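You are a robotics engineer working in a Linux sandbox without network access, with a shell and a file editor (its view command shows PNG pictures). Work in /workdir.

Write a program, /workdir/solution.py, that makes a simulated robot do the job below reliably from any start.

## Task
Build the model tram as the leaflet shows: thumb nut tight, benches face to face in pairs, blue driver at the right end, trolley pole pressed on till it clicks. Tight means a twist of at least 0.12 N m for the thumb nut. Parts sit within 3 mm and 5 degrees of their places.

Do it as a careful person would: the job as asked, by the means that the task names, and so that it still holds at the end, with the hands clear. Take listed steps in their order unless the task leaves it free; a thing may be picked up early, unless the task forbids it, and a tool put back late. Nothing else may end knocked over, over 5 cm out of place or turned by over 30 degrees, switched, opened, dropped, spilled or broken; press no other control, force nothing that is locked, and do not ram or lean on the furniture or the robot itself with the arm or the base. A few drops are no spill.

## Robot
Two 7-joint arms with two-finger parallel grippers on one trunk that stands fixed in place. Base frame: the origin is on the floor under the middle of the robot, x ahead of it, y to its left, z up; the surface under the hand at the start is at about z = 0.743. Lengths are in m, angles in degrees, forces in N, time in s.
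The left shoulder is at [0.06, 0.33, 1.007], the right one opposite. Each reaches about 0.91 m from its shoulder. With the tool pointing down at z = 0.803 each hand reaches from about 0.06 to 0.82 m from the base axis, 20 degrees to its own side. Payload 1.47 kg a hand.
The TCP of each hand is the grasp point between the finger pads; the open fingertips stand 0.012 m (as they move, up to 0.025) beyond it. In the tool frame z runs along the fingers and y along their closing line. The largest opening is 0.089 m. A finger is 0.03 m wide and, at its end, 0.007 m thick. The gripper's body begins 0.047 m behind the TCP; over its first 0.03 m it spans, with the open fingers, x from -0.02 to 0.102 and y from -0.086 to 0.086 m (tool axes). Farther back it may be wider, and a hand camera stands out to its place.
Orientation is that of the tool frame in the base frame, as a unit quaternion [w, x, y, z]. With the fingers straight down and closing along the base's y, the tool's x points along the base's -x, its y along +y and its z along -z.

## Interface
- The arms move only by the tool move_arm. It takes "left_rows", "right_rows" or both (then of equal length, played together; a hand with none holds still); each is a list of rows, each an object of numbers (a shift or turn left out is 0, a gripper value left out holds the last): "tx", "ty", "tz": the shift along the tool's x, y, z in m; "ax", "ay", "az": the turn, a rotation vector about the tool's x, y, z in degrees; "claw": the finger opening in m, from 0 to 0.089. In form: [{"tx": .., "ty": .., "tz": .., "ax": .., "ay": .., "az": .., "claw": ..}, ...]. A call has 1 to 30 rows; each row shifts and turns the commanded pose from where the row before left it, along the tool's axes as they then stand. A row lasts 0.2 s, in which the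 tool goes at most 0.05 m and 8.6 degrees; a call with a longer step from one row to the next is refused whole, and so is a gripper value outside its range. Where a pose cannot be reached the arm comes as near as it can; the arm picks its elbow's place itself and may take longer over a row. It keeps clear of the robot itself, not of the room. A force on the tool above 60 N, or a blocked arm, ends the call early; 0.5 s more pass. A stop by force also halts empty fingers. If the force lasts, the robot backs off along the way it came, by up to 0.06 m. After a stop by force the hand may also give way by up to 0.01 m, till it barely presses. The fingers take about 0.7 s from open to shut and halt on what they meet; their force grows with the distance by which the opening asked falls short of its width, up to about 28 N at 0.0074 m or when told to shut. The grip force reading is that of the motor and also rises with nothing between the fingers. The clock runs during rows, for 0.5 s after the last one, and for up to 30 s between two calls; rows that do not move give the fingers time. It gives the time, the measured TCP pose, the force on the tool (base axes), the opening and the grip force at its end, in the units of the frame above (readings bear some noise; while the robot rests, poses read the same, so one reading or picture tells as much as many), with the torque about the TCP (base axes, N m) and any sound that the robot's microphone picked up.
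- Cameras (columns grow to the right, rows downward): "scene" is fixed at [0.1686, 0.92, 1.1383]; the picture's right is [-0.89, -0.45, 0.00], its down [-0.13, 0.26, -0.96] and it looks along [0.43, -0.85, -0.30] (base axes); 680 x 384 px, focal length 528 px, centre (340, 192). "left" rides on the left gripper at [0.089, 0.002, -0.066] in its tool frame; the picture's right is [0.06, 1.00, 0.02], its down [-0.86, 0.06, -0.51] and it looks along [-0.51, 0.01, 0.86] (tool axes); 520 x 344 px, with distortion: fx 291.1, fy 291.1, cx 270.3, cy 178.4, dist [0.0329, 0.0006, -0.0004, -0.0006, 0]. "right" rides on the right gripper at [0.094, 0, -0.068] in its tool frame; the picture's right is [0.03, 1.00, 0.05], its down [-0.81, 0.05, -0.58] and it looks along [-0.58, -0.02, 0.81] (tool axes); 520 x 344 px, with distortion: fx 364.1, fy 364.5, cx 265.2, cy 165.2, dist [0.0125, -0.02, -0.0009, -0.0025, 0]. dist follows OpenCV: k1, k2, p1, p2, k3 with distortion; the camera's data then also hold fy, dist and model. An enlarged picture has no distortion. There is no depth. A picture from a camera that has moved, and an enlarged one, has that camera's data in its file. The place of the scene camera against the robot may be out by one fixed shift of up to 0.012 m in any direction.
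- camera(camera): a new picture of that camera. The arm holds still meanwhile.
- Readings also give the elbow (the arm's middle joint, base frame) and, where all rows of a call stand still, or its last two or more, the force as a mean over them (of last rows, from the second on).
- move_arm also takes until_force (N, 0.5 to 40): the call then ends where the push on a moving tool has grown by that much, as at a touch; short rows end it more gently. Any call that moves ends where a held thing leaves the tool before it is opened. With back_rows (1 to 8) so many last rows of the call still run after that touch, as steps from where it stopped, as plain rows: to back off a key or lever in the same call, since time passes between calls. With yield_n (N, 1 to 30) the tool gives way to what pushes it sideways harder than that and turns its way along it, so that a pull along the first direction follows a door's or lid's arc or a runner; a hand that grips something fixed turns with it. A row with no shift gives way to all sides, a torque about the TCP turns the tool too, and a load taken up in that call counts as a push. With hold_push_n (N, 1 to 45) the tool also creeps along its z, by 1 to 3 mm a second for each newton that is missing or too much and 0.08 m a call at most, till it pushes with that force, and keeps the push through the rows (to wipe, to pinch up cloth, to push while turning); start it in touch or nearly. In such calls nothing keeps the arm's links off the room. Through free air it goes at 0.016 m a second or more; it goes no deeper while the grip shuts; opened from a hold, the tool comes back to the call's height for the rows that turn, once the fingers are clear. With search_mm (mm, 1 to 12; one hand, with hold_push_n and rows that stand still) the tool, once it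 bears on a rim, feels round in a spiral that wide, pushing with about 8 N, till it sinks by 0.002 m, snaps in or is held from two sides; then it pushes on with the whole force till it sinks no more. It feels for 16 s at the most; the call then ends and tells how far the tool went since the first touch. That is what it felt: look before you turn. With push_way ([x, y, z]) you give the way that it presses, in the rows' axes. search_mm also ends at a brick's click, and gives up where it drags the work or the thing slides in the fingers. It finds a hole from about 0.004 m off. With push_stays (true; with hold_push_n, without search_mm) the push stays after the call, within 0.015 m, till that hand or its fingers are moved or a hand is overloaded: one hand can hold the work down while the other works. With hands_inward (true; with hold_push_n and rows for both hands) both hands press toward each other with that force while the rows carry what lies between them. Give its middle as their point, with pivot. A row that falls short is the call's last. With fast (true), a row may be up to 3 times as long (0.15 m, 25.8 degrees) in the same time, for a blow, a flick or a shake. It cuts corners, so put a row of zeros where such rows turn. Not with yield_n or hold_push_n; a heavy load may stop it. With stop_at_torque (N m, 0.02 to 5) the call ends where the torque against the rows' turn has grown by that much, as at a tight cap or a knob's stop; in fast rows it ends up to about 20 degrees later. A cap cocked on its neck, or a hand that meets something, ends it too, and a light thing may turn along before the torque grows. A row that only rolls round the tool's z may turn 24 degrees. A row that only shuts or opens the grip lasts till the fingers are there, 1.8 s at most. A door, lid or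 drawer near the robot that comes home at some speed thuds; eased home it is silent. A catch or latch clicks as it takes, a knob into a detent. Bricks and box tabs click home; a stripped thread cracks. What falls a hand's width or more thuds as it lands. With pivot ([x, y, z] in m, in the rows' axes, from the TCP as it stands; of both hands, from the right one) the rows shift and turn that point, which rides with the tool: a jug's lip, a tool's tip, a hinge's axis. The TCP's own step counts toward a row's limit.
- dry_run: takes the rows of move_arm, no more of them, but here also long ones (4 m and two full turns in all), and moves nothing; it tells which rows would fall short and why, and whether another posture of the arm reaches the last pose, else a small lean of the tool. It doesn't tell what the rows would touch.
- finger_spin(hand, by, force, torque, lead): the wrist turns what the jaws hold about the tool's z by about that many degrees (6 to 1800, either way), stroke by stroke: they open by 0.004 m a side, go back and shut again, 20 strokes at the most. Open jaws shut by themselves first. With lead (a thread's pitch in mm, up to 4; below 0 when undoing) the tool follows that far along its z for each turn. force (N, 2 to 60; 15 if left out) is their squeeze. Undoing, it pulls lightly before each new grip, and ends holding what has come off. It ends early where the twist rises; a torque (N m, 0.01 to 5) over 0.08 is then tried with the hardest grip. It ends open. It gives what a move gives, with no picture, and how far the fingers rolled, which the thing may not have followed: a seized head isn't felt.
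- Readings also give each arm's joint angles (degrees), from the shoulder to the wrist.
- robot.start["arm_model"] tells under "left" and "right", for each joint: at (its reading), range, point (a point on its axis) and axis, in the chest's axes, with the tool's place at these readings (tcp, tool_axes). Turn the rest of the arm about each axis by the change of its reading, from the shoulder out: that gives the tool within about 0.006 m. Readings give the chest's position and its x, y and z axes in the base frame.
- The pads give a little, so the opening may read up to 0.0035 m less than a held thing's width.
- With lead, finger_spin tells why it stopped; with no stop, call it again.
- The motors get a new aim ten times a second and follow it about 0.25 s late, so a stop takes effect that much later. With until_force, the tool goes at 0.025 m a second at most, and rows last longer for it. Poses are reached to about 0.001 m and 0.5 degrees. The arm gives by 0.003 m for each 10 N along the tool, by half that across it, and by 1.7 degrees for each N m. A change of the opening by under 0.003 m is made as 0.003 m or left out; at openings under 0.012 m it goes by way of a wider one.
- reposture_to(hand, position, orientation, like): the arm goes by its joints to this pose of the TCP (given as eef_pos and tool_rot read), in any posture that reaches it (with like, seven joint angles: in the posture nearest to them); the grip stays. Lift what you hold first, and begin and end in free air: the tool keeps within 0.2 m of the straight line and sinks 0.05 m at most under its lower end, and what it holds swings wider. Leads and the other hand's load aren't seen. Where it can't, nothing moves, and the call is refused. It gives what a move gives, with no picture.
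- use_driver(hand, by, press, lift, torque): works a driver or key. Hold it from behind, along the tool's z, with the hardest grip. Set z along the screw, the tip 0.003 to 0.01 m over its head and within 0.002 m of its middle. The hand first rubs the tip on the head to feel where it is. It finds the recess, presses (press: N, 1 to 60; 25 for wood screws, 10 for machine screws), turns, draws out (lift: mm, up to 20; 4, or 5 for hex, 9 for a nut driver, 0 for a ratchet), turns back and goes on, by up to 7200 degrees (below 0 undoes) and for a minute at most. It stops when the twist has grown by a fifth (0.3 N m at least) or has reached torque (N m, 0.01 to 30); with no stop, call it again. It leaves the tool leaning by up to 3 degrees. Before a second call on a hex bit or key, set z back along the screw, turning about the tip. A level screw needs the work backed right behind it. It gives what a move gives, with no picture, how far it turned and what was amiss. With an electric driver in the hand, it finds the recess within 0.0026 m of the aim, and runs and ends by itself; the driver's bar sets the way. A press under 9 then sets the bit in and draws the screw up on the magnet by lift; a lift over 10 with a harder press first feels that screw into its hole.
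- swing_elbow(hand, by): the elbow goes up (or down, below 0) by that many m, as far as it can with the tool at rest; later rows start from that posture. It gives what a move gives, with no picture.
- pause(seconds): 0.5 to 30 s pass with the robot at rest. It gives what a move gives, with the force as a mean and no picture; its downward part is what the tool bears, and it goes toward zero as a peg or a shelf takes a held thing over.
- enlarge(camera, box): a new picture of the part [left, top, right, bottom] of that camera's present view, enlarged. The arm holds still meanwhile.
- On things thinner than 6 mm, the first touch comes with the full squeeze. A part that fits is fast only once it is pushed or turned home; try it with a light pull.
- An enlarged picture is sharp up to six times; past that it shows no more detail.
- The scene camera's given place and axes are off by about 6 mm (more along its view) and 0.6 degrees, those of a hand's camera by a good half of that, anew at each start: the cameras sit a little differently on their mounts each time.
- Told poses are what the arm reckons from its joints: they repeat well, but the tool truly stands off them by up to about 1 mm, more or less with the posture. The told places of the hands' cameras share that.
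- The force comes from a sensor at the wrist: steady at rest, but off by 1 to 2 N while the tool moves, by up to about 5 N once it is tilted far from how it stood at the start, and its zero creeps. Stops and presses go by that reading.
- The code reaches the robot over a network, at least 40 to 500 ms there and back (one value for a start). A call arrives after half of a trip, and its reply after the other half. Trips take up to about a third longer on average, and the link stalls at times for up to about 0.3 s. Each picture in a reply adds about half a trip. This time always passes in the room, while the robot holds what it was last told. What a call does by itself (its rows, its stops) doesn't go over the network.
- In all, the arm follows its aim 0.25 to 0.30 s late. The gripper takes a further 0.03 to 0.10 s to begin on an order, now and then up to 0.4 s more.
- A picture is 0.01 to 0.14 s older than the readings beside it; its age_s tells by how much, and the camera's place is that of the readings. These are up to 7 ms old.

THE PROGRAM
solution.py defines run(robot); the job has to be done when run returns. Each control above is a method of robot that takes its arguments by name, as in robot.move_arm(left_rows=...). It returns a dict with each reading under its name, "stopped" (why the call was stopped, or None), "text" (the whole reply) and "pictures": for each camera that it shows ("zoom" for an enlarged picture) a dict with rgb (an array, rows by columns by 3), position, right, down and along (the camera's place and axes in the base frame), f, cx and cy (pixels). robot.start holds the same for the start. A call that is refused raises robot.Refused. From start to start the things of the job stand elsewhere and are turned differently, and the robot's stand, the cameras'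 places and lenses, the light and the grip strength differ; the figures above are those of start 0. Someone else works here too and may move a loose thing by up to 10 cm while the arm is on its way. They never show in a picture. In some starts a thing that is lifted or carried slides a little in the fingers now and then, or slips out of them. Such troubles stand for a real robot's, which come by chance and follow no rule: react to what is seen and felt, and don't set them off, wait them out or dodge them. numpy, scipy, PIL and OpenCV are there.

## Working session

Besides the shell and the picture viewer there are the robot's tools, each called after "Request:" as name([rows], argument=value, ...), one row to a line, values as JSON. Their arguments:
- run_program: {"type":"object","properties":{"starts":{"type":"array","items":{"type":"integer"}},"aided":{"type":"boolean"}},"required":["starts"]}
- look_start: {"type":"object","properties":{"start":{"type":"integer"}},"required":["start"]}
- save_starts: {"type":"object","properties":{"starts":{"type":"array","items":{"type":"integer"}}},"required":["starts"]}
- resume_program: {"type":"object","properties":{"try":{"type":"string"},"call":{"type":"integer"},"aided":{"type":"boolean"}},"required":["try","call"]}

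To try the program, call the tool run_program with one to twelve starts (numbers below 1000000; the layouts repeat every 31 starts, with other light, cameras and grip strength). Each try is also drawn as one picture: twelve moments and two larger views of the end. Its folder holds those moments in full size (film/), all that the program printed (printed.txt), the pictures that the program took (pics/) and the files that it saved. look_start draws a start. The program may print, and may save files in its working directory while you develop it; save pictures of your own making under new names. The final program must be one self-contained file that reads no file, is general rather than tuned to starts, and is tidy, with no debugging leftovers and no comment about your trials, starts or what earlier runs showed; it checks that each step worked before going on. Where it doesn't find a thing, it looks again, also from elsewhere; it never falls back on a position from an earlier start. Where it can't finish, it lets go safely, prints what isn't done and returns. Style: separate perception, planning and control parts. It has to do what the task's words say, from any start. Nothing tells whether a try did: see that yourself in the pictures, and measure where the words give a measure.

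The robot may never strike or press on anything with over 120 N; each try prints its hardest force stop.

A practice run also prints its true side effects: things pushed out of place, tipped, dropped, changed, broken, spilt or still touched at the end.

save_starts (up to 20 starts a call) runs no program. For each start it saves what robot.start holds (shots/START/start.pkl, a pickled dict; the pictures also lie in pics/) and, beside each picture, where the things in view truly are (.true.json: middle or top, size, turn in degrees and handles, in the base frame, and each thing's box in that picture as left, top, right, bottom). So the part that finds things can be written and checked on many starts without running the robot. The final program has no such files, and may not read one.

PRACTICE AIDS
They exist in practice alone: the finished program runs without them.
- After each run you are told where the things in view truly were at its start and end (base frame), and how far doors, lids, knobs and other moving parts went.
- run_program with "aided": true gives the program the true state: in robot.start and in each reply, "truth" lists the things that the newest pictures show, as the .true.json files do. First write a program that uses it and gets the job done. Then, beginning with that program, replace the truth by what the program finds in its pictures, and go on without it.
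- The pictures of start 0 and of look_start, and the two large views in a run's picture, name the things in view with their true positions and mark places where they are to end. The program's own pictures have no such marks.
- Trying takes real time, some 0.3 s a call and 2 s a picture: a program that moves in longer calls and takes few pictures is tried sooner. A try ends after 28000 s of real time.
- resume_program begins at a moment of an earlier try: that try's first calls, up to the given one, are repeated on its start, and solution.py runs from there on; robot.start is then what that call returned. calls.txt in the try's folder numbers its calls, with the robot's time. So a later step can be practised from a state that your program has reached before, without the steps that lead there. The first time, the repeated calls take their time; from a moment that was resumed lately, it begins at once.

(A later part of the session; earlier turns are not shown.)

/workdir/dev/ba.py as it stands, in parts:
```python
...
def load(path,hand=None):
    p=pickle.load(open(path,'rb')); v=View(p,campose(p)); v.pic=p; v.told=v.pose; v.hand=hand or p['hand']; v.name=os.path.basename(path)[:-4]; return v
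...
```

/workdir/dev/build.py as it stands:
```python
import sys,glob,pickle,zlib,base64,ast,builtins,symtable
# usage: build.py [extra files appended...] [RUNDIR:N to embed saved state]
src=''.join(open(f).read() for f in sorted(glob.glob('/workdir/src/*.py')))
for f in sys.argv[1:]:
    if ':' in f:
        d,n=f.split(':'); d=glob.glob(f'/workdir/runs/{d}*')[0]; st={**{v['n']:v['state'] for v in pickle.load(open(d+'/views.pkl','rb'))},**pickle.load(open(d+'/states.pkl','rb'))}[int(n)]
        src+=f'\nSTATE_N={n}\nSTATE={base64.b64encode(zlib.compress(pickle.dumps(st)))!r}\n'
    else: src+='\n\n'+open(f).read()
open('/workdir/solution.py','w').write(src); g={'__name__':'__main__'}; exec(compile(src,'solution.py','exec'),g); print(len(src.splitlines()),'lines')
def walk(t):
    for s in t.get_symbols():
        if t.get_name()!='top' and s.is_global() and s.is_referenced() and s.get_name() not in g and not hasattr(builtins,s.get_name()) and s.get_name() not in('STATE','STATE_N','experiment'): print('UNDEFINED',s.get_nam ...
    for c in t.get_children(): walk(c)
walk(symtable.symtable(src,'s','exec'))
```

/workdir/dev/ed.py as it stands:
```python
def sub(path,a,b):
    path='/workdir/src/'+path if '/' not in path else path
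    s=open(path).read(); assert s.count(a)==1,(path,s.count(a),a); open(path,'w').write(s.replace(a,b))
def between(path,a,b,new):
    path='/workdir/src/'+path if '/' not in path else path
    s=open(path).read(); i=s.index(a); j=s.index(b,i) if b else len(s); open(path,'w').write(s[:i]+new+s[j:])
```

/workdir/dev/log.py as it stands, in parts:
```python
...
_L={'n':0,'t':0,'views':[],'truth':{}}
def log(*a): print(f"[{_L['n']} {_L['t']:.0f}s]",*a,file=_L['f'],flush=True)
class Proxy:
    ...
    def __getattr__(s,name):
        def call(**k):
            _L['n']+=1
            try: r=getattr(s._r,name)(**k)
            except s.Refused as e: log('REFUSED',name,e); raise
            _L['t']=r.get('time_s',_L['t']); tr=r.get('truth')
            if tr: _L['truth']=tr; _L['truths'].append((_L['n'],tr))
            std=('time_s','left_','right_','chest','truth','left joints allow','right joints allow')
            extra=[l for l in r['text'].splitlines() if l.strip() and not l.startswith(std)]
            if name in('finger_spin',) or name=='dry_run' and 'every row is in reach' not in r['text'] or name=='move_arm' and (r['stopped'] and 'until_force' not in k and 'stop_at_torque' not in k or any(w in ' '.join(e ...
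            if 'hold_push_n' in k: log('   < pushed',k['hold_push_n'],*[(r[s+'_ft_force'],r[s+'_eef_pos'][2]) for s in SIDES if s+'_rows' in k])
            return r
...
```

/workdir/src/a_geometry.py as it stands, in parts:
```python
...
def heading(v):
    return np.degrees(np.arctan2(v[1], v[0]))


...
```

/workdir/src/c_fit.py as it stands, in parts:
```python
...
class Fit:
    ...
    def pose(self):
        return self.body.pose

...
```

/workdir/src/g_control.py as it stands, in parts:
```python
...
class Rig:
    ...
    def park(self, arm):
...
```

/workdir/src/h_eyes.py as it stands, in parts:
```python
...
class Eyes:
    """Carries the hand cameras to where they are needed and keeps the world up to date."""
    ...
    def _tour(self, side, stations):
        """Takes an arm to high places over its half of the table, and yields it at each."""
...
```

View /workdir/runs/034_start4/film.png

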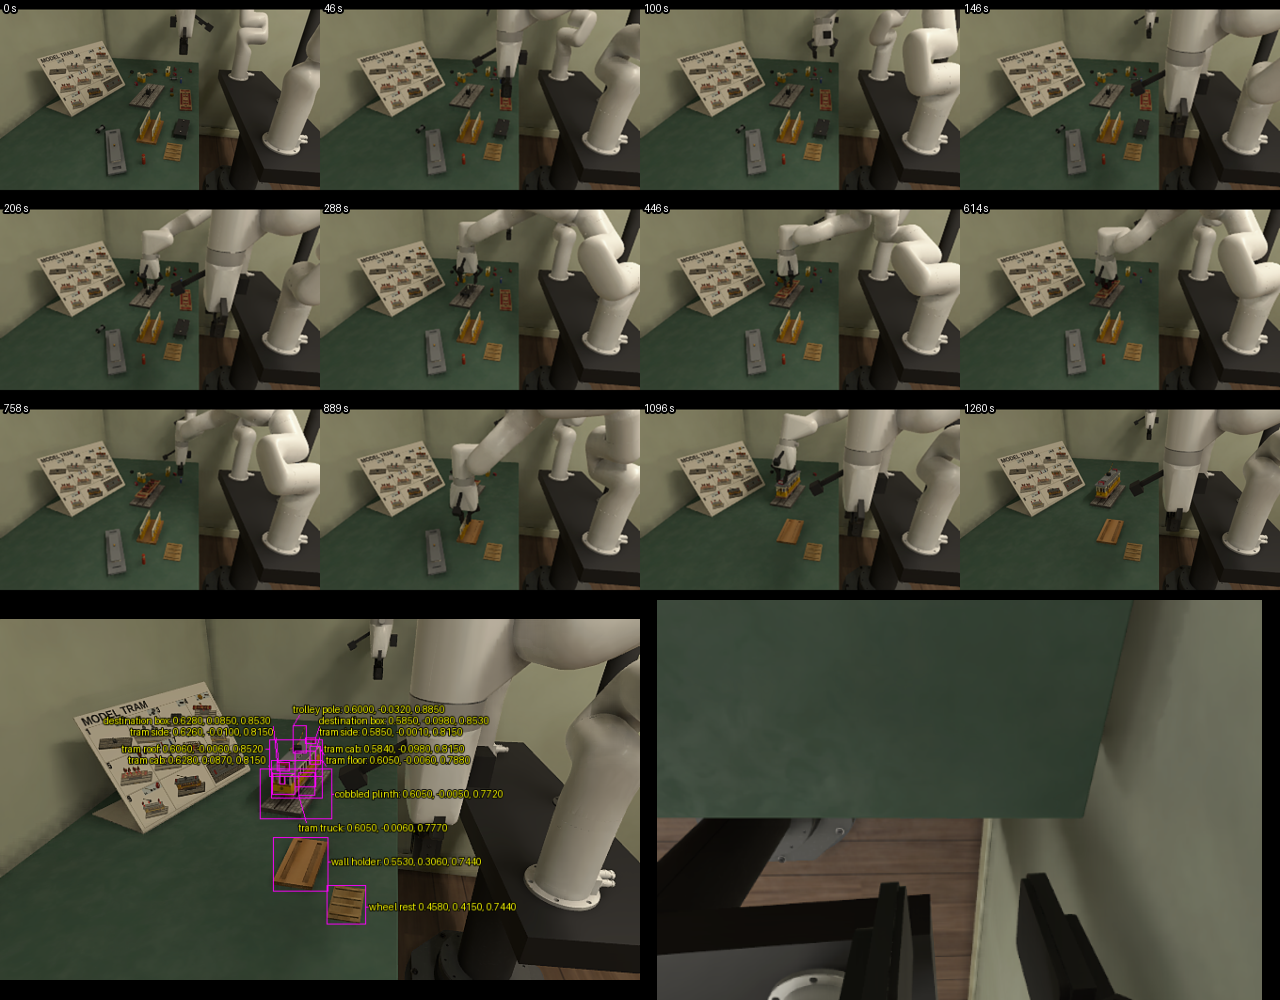

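```bash
cd /workdir; cat > dev/e3.py <<'E'
def experiment(job):
    arm=job.rig.arms['right']; old=arm.play
    def show(): log(arm.pose[:3,3].round(),round(heading(arm.pose[:,0])),'elbow',arm.elbow.round(),np.round(_L['last']['right_joint angles']).astype(int))
    def play(rows,**o):
        for k in range(0,len(rows),5): old(rows[k:k+5],**o); show()
        return True
    arm.play=play; oe=arm.raise_elbow
    def re_(): n=_L['n']; oe(); _L['n']>n and (log('raised'),show())
    arm.raise_elbow=re_
    for a in job.eyes._tour('right',Eyes.STATIONS[1:]): log('station')
    job.rig.park(arm)
E
python3 - <<'E'
import sys; sys.path.insert(0,'dev')
from ed import *
sub('/workdir/dev/log.py',"tr=r.get('truth')","tr=r.get('truth'); _L['last']=r")
E
python3 dev/build.py dev/log.py dev/e3.py 034_start4:95; sed -n 88,116p runs/034_start4/calls.txt | tr '\n' ';'
```

```text
2486 lines
88 141.7 s enlarge;89 142.4 s dry_run;90 146.4 s move_arm;91 147.5 s swing_elbow;92 148.3 s move_arm;93 148.4 s dry_run;94 152.4 s move_arm;95 152.4 s enlarge;96 152.8 s enlarge;97 154.1 s enlarge;98 154.9 s enlarge;99 155.7 s enlarge;100 156.4 s enlarge;101 158.9 s swing_elbow;102 158.9 s dry_run;103 165.3 s move_arm;104 165.4 s enlarge;105 165.8 s enlarge;106 167.2 s enlarge;107 168.7 s enlarge;108 169.5 s enlarge;109 170.2 s enlarge;110 172.7 s swing_elbow;111 172.8 s dry_run;112 175.0 s move_arm;113 175.8 s move_arm;114 177.7 s swing_elbow;115 177.8 s dry_run;116 181.4 s move_arm;
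```

Request:
resume_program(try="034_start4", call=95, aided=true)

```text
start 4: the program ran to its end; ended at 177 s after 21 calls; force stops 0; side effects: none; picture: runs/035_start4/film.png
truly, at the start (base frame, m): cobbled plinth middle [0.609, -0.002, 0.772], turned 78.0 degrees; wheelset middle [0.758, 0.323, 0.751], turned 158.0 degrees; wheelset middle [0.481, -0.238, 0.751], turned 98.0 degrees; tram truck middle [0.428, 0.285, 0.753], turned -99.0 degrees; tram floor middle [0.41, 0.018, 0.744], turned -90.0 degrees; tram bench middle [0.371, -0.391, 0.754], turned -167.0 degrees; tram bench middle [0.486, -0.074, 0.754], turned -1.0 degrees; tram bench middle [0.614, -0.362, 0.754], turned -112.0 degrees; tram bench middle [0.478, -0.412, 0.754], turned 168.0 degrees; driver figure middle [0.436, -0.196, 0.76], turned 121.0 degrees; passenger figure middle [0.554, 0.479, 0.76], turned 165.0 degrees; tram side middle [0.531, 0.309, 0.772], turned -97.0 degrees; tram side middle [0.575, 0.304, 0.772], turned 83.0 degrees; tram cab middle [0.524, -0.315, 0.768], turned 173.0 degrees; tram cab middle [0.681, -0.192, 0.768], turned 55.0 degrees; tram roof middle [0.666, 0.43, 0.755], turned -69.0 degrees
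truly, at the end (base frame, m): cobbled plinth middle [0.609, -0.002, 0.772], turned 78.0 degrees; wheelset middle [0.758, 0.323, 0.751], turned 158.0 degrees; wheelset middle [0.481, -0.238, 0.751], turned 98.0 degrees; tram truck middle [0.428, 0.285, 0.753], turned -99.0 degrees; tram floor middle [0.41, 0.018, 0.744], turned -90.0 degrees; tram bench middle [0.371, -0.391, 0.754], turned -167.0 degrees; tram bench middle [0.486, -0.074, 0.754], turned -1.0 degrees; tram bench middle [0.614, -0.362, 0.754], turned -112.0 degrees; tram bench middle [0.478, -0.412, 0.754], turned 168.0 degrees; driver figure middle [0.436, -0.196, 0.76], turned 121.0 degrees; passenger figure middle [0.554, 0.479, 0.76], turned 165.0 degrees; tram side middle [0.531, 0.309, 0.772], turned -97.0 degrees; tram side middle [0.575, 0.304, 0.772], turned 83.0 degrees; tram cab middle [0.524, -0.315, 0.768], turned 173.0 degrees; tram cab middle [0.681, -0.192, 0.768], turned 55.0 degrees; tram roof middle [0.666, 0.43, 0.755], turned -69.0 degrees
```

```bash
cd /workdir; cat runs/035*/log.txt | sed 's/  */ /g' | cut -c1-160; python3 -c "
import pickle;d=pickle.load(open('shots/0/start.pkl','rb'));print(d['arm_model']['right'])"
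```

```text
[98 153s] [ 526. -100. 1125.] -95 elbow [ 60. -123. 1221.] [-76 -46 76 90 28 84 96]
[99 155s] raised
[99 155s] [ 527. -101. 1125.] -95 elbow [ 105. -273. 1296.] [-92 -6 125 91 -18 80 128]
[101 157s] [ 520. -124. 1123.] -71 elbow [ 103. -322. 1301.] [-89 4 124 98 -22 78 107]
[102 159s] [ 511. -165. 1120.] -31 elbow [ 103. -406. 1292.] [-90 21 126 107 -30 75 72]
[103 160s] [ 502. -206. 1118.] 8 elbow [ 108. -486. 1256.] [-88 38 126 113 -38 76 36]
[104 162s] [ 494. -247. 1115.] 48 elbow [ 113. -552. 1198.] [-87 56 127 117 -45 80 -1]
[105 164s] [ 485. -289. 1112.] 89 elbow [ 114. -595. 1130.] [-87 72 129 119 -50 85 -40]
[106 165s] < move_arm the right forearm leant on something, up to 44 N | hardest press of base, trunk or arm so far: 44 N
[106 165s] [ 480. -290. 1113.] 97 elbow [ 115. -599. 1121.] [-87 74 129 119 -50 87 -48]
[106 165s] station
[107 166s] raised
[107 166s] [ 481. -289. 1109.] 97 elbow [ 114. -599. 1123.] [-87 73 129 120 -50 86 -48]
[109 168s] < move_arm the right upper arm leant on something, up to 28 N | hardest press of base, trunk or arm so far: 65 N | stops so far: 2 | stopped in row 4
[109 168s] [ 482. -285. 1106.] 97 elbow [ 117. -595. 1130.] [-87 72 128 120 -50 86 -48]
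[110 169s] [ 482. -284. 1105.] 97 elbow [ 116. -595. 1130.] [-87 72 128 120 -50 86 -48]
[110 169s] station
[111 171s] raised
[111 171s] [ 482. -284. 1106.] 97 elbow [ -6. -364. 1295.] [-164 24 164 123 15 65 -99]
[113 173s] [ 461. -331. 1074.] 74 elbow [ -14. -379. 1291.] [-160 26 156 127 6 66 -77]
[114 174s] [ 429. -410. 1022.] 36 elbow [ -21. -405. 1284.] [-154 29 143 131 -9 68 -40]
[115 176s] [ 395. -488. 970.] 0 elbow [ -20. -416. 1280.] [-152 29 133 135 -23 68 -5]
[116 177s] [ 395. -487. 970.] 0 elbow [ -20. -416. 1280.] [-152 29 134 135 -23 68 -5]
[116 177s] END real 15 cpu 1
{'at': [64.81, -28.98, -38.08, 127.33, -17.87, 76.86, -145.41], 'range': [[-175.0, 175.0], [-116.0, 118.0], [-175.0, 175.0], [-3.0, 181.0], [-175.0, 175.0], [-95.0, 178.0], [-175.0, 175.0]], 'point': [[0.06, -0.33, 0.0], [0.06, -0.33, 0.0], [-0.0004, -0.4585, 0.2563], [0.0443, -0.4395, 0.2763], [0.3462, -0.2603, 0.2703], [0.3462, -0.2603, 0.2703], [0.4088, -0.2172, 0.1733]], 'axis': [[0.0, 0.0, 1.0], [-0.9049, 0.4257, 0.0], [-0.2062, -0.4384, 0.8748], [-0.4826, 0.8233, 0.2988], [0.8019, 0.5526, -0.2273], [-0.5674, 0.8234, 0.0], [0.0001, 0.0, -1.0]], 'slides': [False, False, False, False, False, False, False], 'tcp': [0.4088, -0.2172, 0.0235], 'tool_axes': [[-1.0, 0.0003, -0.0001], [0.0003, 1.0, 0.0], [0.0001, 0.0, -1.0]]}
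```

```bash
cd /workdir; ls; wc -l src/*.py; cat src/e_reach.py
```

```text
dev
pics
runs
shots
solution.py
src
start0
   256 src/a_geometry.py
   290 src/b_kit.py
   253 src/c_fit.py
   336 src/d_detect.py
   148 src/e_reach.py
   331 src/f_plan.py
   213 src/g_control.py
   213 src/h_eyes.py
   197 src/i_hands.py
   146 src/j_job.py
  2383 total


# ======================================================================================
# Planning: what an arm reaches, and ways that keep the hand off things
# ======================================================================================

SIDES = {'left': 1, 'right': -1}
WIDEST = 88.5
DOWN = np.diag([1.0, -1.0, -1.0, 1.0])


def shoulder(side):
    return np.array([60.0, 330.0 * SIDES[side], 1007.0])


class Posture:
    """How an arm with its elbow up stands for each of an array of tool poses."""
    UPPER, FORE, FORE_KINK, OFFSET, HAND = 297.7, 351.2, np.radians(12.75), 76.0, 247.0

    def __init__(self, poses, side):
        along = poses[..., :3, 2]
        flange = poses[..., :3, 3] - self.HAND * along - shoulder(side)
        outward = unit(np.cross(along, np.cross(Z, flange)))
        for _ in range(6):
            wrist = flange - self.OFFSET * outward
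            length = np.clip(norm(wrist), 100, self.UPPER + self.FORE - 0.01)[..., None]
            dip = np.arccos((length ** 2 + self.FORE ** 2 - self.UPPER ** 2) / (2 * length * self.FORE))
            way, hinge = unit(wrist), unit(np.cross(Z, wrist))
            self.forearm = way * np.cos(dip + self.FORE_KINK) + np.cross(hinge, way) * np.sin(dip + self.FORE_KINK)
            axis = np.cross(self.forearm, along)
            sense = np.where(dot(axis, hinge) < -0.1, -1.0, 1.0)
            outward = unit(outward + 1.5 * unit(np.cross(along, axis * sense)))
        self.wrist, self.stretch = wrist + shoulder(side), norm(wrist)
        self.bend = (sense * np.degrees(np.arccos(np.clip(dot(self.forearm, along), -1, 1))))[..., 0]
        self.roll = np.degrees(np.arctan2(dot(poses[..., :3, 1], outward), dot(poses[..., :3, 0], outward)))[..., 0]

    @property
    def strain(self):
        """Zero in comfort, growing toward the arm's limits, and infinite past them."""
        def past(value, easy, limit):
            return np.maximum(0, (value - easy) / (limit - easy))

        shares = np.array([past(self.stretch, 615, 647), past(self.stretch, 260, 170),
                           past(np.abs(self.roll), 125, 165), past(self.bend, 125, 160)])
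        return np.where(shares.max(0) < 1, 3 * (shares ** 2).sum(0) + 3 * np.minimum(1, past(self.bend, 22, 5)), np.inf)


def tip_length(opening):
    """How far the fingertips stand beyond the TCP."""
    return np.sqrt(54.7 ** 2 - (opening / 2 - 9.4) ** 2) - 29.7


def fingers_at(tool, opening):
    return [Body('finger', tool @ turn((0, 0, angle)) @ shift(0, opening / 2, tip_length(opening)))
            for angle in (0, 180)]


def lean_and_yaw(pose, side, roll=None):
    """A tool's lean off the vertical, and its yaw counted on from the middle of the wrist's range."""
    lean = swing(-Z, pose[:3, 2])
    posture = Posture(pose, side)
    near = heading(posture.wrist - shoulder(side)) + (posture.roll if roll is None else roll)
    return np.r_[lean[:2], near + wrap(heading((turn(-lean) @ pose)[:3, 0]) - near)]


def sweep(start, goal, side, roll=None):
    """Poses on the straight line between two, turning the way that the wrist allows."""
    first, last = np.r_[start[:3, 3], lean_and_yaw(start, side, roll)], np.r_[goal[:3, 3], lean_and_yaw(goal, side)]
    count = int(max(norm((last - first)[:3]) / 40, norm((last - first)[3:]) / 8)) + 2
    return np.array([shift(*p[:3]) @ turn((*p[3:5], 0)) @ turn(Z * p[5]) @ DOWN
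                     for p in np.linspace(first, last, count)])


class Hand:
    """The room that a gripper takes at an opening: as a shape, and as points on fingers, body and wrist."""
    BODY = [block((-22, 30), 106, (-80, -47), 'white'), block(74, 106, (-150, -80), 'white'),
            block((-57, -31), 32, (-122, -80), 'finger'), block((73, 113), 40, (-102, -62), 'finger'),
            Solid([(x, y, z) for x, z in ((37, -120), (37, -140), (85, -90), (85, -105)) for y in (-9, 9)], 'finger')]
    WRIST = rod(96, (-295, -150), 'white', sides=8)

    def __init__(self, opening):
        pieces = [[solid.moved(finger.pose) for finger in fingers_at(np.eye(4), opening)]
                  for solid in SHAPES['finger'].solids]
        self.shape = Shape([*sum(pieces, []), *self.BODY, self.WRIST])
        self.fingers = np.vstack([solid.skin(4) for solid in sum(pieces[:3], [])])
        self.body = np.vstack([solid.skin(14) for solid in pieces[3] + self.BODY])
        self.wrist = self.WRIST.skin(30)


@functools.cache
def hand_at(opening):
    return Hand(min(opening, WIDEST))


class Terrain:
    """The heights of the things on the table, each spread sideways by a few margins."""
    CELL, CORNER, CELLS = 2.0, np.array([0.0, -1000.0]), np.array([700, 1000])
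    TALLEST_LOOSE = 60.0

    def __init__(self, table, bodies):
        self.table = table
        self.top = np.full(self.CELLS[::-1], table.level, np.float32)
        pieces = [apply(body.pose, solid.points) for body in bodies for solid in body.shape.solids if solid.paint]
        for points in sorted(pieces, key=lambda points: points[:, 2].max()):
            cv2.fillConvexPoly(self.top, cv2.convexHull(self.cells(points)), float(points[:, 2].max()))
        self.spread = {margin: cv2.dilate(self.top, np.ones((margin + 1,) * 2, np.uint8)) for margin in (2, 8, 22)}

    def cells(self, points):
        return np.clip(np.rint((points[..., :2] - self.CORNER) / self.CELL), 0, self.CELLS - 1).astype(np.int32)

    def above(self, points, margin):
        cells = self.cells(points)
        return (points[..., 2] - self.spread[margin][cells[..., 1], cells[..., 0]]).min(-1)

    def free_radius(self, points):
        empty = cv2.distanceTransform((self.top < self.table.level + 1).astype(np.uint8), cv2.DIST_L2, 5)
        cells = self.cells(points)
        return np.minimum(self.CELL * empty[cells[..., 1], cells[..., 0]], self.table.edge_gap(points) - 25)

    def headroom(self, poses, opening, side, margins=(2, 8)):
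        """How far tool poses could sink before hand or forearm meet something; far below zero at a wall."""
        hand, posture = hand_at(round(opening)), Posture(poses, side)
        ring = np.array([(0, 0, -55), *[apply(turn(Z * angle), (55, 0, -35)) for angle in range(0, 360, 45)]])
        arm = np.concatenate([apply_each(poses, hand.wrist),
                              *[(posture.wrist - back * posture.forearm)[..., None, :] + ring for back in (0, 90, 180)]], -2)
        body = apply_each(poses, hand.body)
        room = np.min([self.above(apply_each(poses, hand.fingers), margins[0]),
                       self.above(body, margins[1]) - 5, self.above(arm, 22) - 10], 0)
        return np.where(np.minimum(self.table.wall_gap(body).min(-1), self.table.wall_gap(arm).min(-1) - 25) > -10,
                        room, -1000)

    def route(self, arm, start, goal, opening, load=None):
        """Poses from a start to a goal that rise just enough to pass over things; None if there is no way."""
        poses = sweep(start, goal, arm.side, arm.roll if start is arm.aim else None)
        room = self.headroom(poses, opening, arm.side, (22, 22))
        lowest = apply_each(poses @ load.pose, load.shape.skin) if load else apply_each(poses, hand_at(round(opening)).fingers)
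        if load:
            room = np.minimum(room, self.above(lowest, 22))
        if len(poses) > 2:
            room = np.minimum(room, lowest[..., 2].min(-1) - self.table.level - self.TALLEST_LOOSE)
        if room.min() < -250:
            return None
        needed = maximum_filter1d(poses[:, 2, 3] - room + 14, 3)
        arch = np.minimum(np.maximum.accumulate(needed), np.maximum.accumulate(needed[::-1])[::-1])
        poses[:, 2, 3] = np.maximum(poses[:, 2, 3], arch)
        posture = Posture(poses, arm.side)
        poses[:, :2, 3] -= unit((posture.wrist - shoulder(arm.side))[:, :2]) * np.maximum(0, posture.stretch - 644)[:, None]
        return [poses[0], *poses, poses[-1], goal]
```

```bash
cd /workdir; cat src/g_control.py
```

```text
# ======================================================================================
# Control: one arm with its gripper and camera
# ======================================================================================

class Setback(Exception):
    """A step did not work out; it may be tried again."""


class Changed(Setback):
    """A plan no longer fits what is seen."""


class Lost(Setback):
    """A part is no longer at the point where it was."""

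    def __init__(self, reason, kind, point):
        super().__init__(reason)
        self.kind, self.point = kind, point


class GiveUp(Exception):
    """The job cannot be finished."""


def camera_pose(picture):
    left, _, right = np.linalg.svd(np.array([picture['right'], picture['down'], picture['along']]).T)
    pose = shift(*1000 * np.asarray(picture['position']))
    pose[:3, :3] = left @ right
    return pose


def rows_through(start, poses, stride=49.0, twist=8.5):
    """The rows of move_arm that lead from a pose through others, in steps of limited size."""
    rows = []
    for pose in poses:
        way = inv(start) @ pose
        rotation = rotvec_of(way)
        count = max(1, int(np.ceil(norm(way[:3, 3]) / stride - 1e-6)), int(np.ceil(norm(rotation) / twist)))
        for done in range(count):
            step = np.r_[apply(turn(-rotation * done / count), way[:3, 3]) / 1000, rotation] / count
            rows.append(dict(zip(('tx', 'ty', 'tz', 'ax', 'ay', 'az'), step.tolist())))
        start = pose
    return rows


class Arm:
    """Moves one hand, keeping track of the pose it was told (aim) and the one it reads (pose)."""

    def __init__(self, robot, side):
        self.robot, self.side, self.clicked = robot, side, False
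        self._read(robot.start)
        self.aim, self.offset = self.pose, np.zeros(6)
        self.lens = robot.start['pictures'].get(side) or robot.camera(camera=side)['pictures'][side]
        self.told_mount = inv(self.pose) @ camera_pose(self.lens)
        self.correction, self.green = np.eye(4), None
        self.load, self.width, self.parked = None, 0.0, False

    def _read(self, reply):
        side = self.side
        self.pose = shift(*1000 * np.asarray(reply[f'{side}_eef_pos']))
        self.pose[:3, :3] = Rotation.from_quat(np.roll(reply[f'{side}_tool_rot'], -1)).as_matrix()
        self.force = np.asarray(reply[f'{side}_ft_force'], float)
        self.torque = np.asarray(reply[f'{side}_ft_torque'], float)
        self.opening = 1000 * reply[f'{side}_opening']
        self.roll = SIDES[side] * reply[f'{side}_joint angles'][6]
        self.elbow = 1000 * np.asarray(reply[f'{side}_elbow'])
        self.stopped = reply['stopped']
        self.clicked |= bool(re.search('heard:.*(snap|click)', reply['text']))

    @property
    def mount(self):
        return self.told_mount @ self.correction

    @property
    def carried(self):
        return self.load.at(self.pose @ self.load.pose)

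    def play(self, rows, **options):
        """Runs rows, and tells whether all of them ran."""
        for first in range(0, len(rows), 30):
            self._read(self.robot.move_arm(**{f'{self.side}_rows': rows[first:first + 30]}, **options))
            if self.stopped:
                self.aim, self.offset = self.pose, np.zeros(6)
                return False
        return True

    def follow(self, poses, stride=49.0):
        """Goes through poses in free air."""
        rows = rows_through(self.aim, poses, stride) + [{}]
        self.aim, self.parked = poses[-1], False
        finished = self.play(rows)
        self.check_grip()
        if not finished:
            raise Setback(f'the {self.side} arm was stopped: {self.stopped}')
        miss = gap(self.pose, self.aim)
        if norm(miss[:3]) > 8 or norm(miss[3:]) > 3:
            self.aim = self.pose
            raise Setback(f'the {self.side} arm fell short')

    def can_follow(self, poses):
        some = [poses[k] for k in np.unique(np.linspace(0, len(poses) - 1, 28).round().astype(int))]
        reply = self.robot.dry_run(**{f'{self.side}_rows': rows_through(self.aim, some, 2000, 180)})
        return 'every row is in reach' in reply['text']

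    def settle(self, goal, tries=3):
        """Goes to a near goal, and learns from a few tries how far the arm stands off its aim there."""
        offsets = [gap(self.aim, self.pose)]
        for _ in range(tries):
            aim = nudge(goal, np.mean(offsets, 0))
            self.follow([shift(z=3) @ aim, aim, aim], 10)
            offsets.append(gap(self.aim, self.pose))
        self.offset = np.mean(offsets, 0)

    def feel(self, goal, stride, force=4.0):
        """Goes straight toward a near goal, and tells whether it touched something on the way."""
        aim = nudge(goal, self.offset)
        rows, self.aim = rows_through(self.aim, [aim], stride), aim
        finished = self.play(rows, until_force=force)
        self.check_grip()
        return not finished

    def press_till_click(self, forces):
        """Pushes along the tool with one force after the other till a click is heard, and eases off."""
        for force in forces:
            if not self.clicked:
                self.play([{}] * 15, hold_push_n=force)
        self.play([{}] * 15, hold_push_n=1)
        self.aim, self.offset = self.pose, np.zeros(6)

    def raise_elbow(self):
        """Swings the elbow back up where it has drifted to a side."""
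        way, elbow = unit(Posture(self.pose, self.side).wrist - shoulder(self.side)), self.elbow - shoulder(self.side)
        hinge = unit(np.cross(Z, way))
        if abs(heading((elbow @ np.cross(way, hinge), elbow @ hinge))) > 25:
            self._read(self.robot.swing_elbow(hand=self.side, by=0.3))
            self.aim = self.pose

    def twist(self, angle, rate, **options):
        """Rolls the tool about its own axis, and tells whether it got all the way."""
        self.aim, count = self.aim @ turn(Z * angle), int(abs(angle) / rate) + 1
        return self.play([{'az': angle / count}] * count, **options)

    def set_opening(self, opening):
        self.play([{'claw': float(np.clip(opening, 0, WIDEST)) / 1000}])

    def holds(self):
        """Whether the fingers stand at the width of what they should hold."""
        return max(0.5, self.width - 3.5) < self.opening < self.width + 2

    def check_grip(self):
        if self.load and self.opening < min(3.0, 0.3 * self.width):
            dropped, self.load = self.carried, None
            raise Lost(f'the {dropped.kind} slipped out of the fingers', dropped.kind, dropped.middle)

    def picture(self, points=None):
        """A view through the hand's camera: all that it sees, or enlarged around points."""
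        lens = self.lens
        size = np.array(lens['rgb'].shape[1::-1])
        low, high = np.zeros(2), size
        if points is not None:
            local = apply(inv(self.pose @ self.mount), points)
            flat = np.clip(local[:, :2] / np.maximum(local[:, 2:], 1), -1.2, 1.2)
            pixels = flat * (1 + lens['dist'][0] * dot(flat, flat)) * lens['f'] + (lens['cx'], lens['cy'])
            low, high = np.clip(pixels.min(0) - 2, 0, size), np.clip(pixels.max(0) + 2, 0, size)
        half = size / 2 * np.clip(((high - low) / size).max(), 0.17, 1)
        middle = np.clip((low + high) / 2, half, size - half)
        box = np.rint(np.r_[middle - half, middle + half]).astype(int).tolist()
        picture = self.robot.enlarge(camera=self.side, box=box)['pictures']['zoom']
        view = View(picture, camera_pose(picture) @ self.correction, fingers_at(self.pose, self.opening), self.green)
        self.green = view.green
        return view


class Rig:
    """Both arms over the table: while one works, the other waits at its own side."""

    def __init__(self, robot, world):
        self.world, self.arms = world, {side: Arm(robot, side) for side in SIDES}

    def use(self, side):
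        for arm in self.arms.values():
            if arm.side != side:
                self.park(arm)
        return self.arms[side]

    def nearest(self, point):
        return self.use('left' if point[1] > 0 else 'right')

    def park(self, arm):
        if arm.parked:
            return
        table, outward = self.world.table, SIDES[arm.side]
        spots = [np.r_[apply(turn(Z * outward * angle), X * 370)[:2] + shoulder(arm.side)[:2], table.level + 230]
                 for angle in range(35, -20, -5)]
        self.reach_any(arm, (shift(*spot) @ DOWN for spot in spots if table.wall_gap(spot) > 130))
        arm.raise_elbow()
        arm.parked = True

    def reach_any(self, arm, goals, obstacles=()):
        """Goes over the things on the table to the first of some poses to which there is a way."""
        terrain = Terrain(self.world.table, [*self.world.bodies(), *obstacles])
        if not arm.load and terrain.headroom(arm.pose, arm.opening, arm.side, (8, 22)) > 8:
            arm.raise_elbow()
        for goal in itertools.islice(goals, 8):
            poses = terrain.route(arm, arm.aim, goal, arm.opening, arm.load)
            if poses and arm.can_follow(poses):
                return arm.follow(poses)
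        raise Setback(f'the {arm.side} arm has no way to its goal')

    def reach(self, arm, goal, obstacles=()):
        self.reach_any(arm, [goal], obstacles)
```

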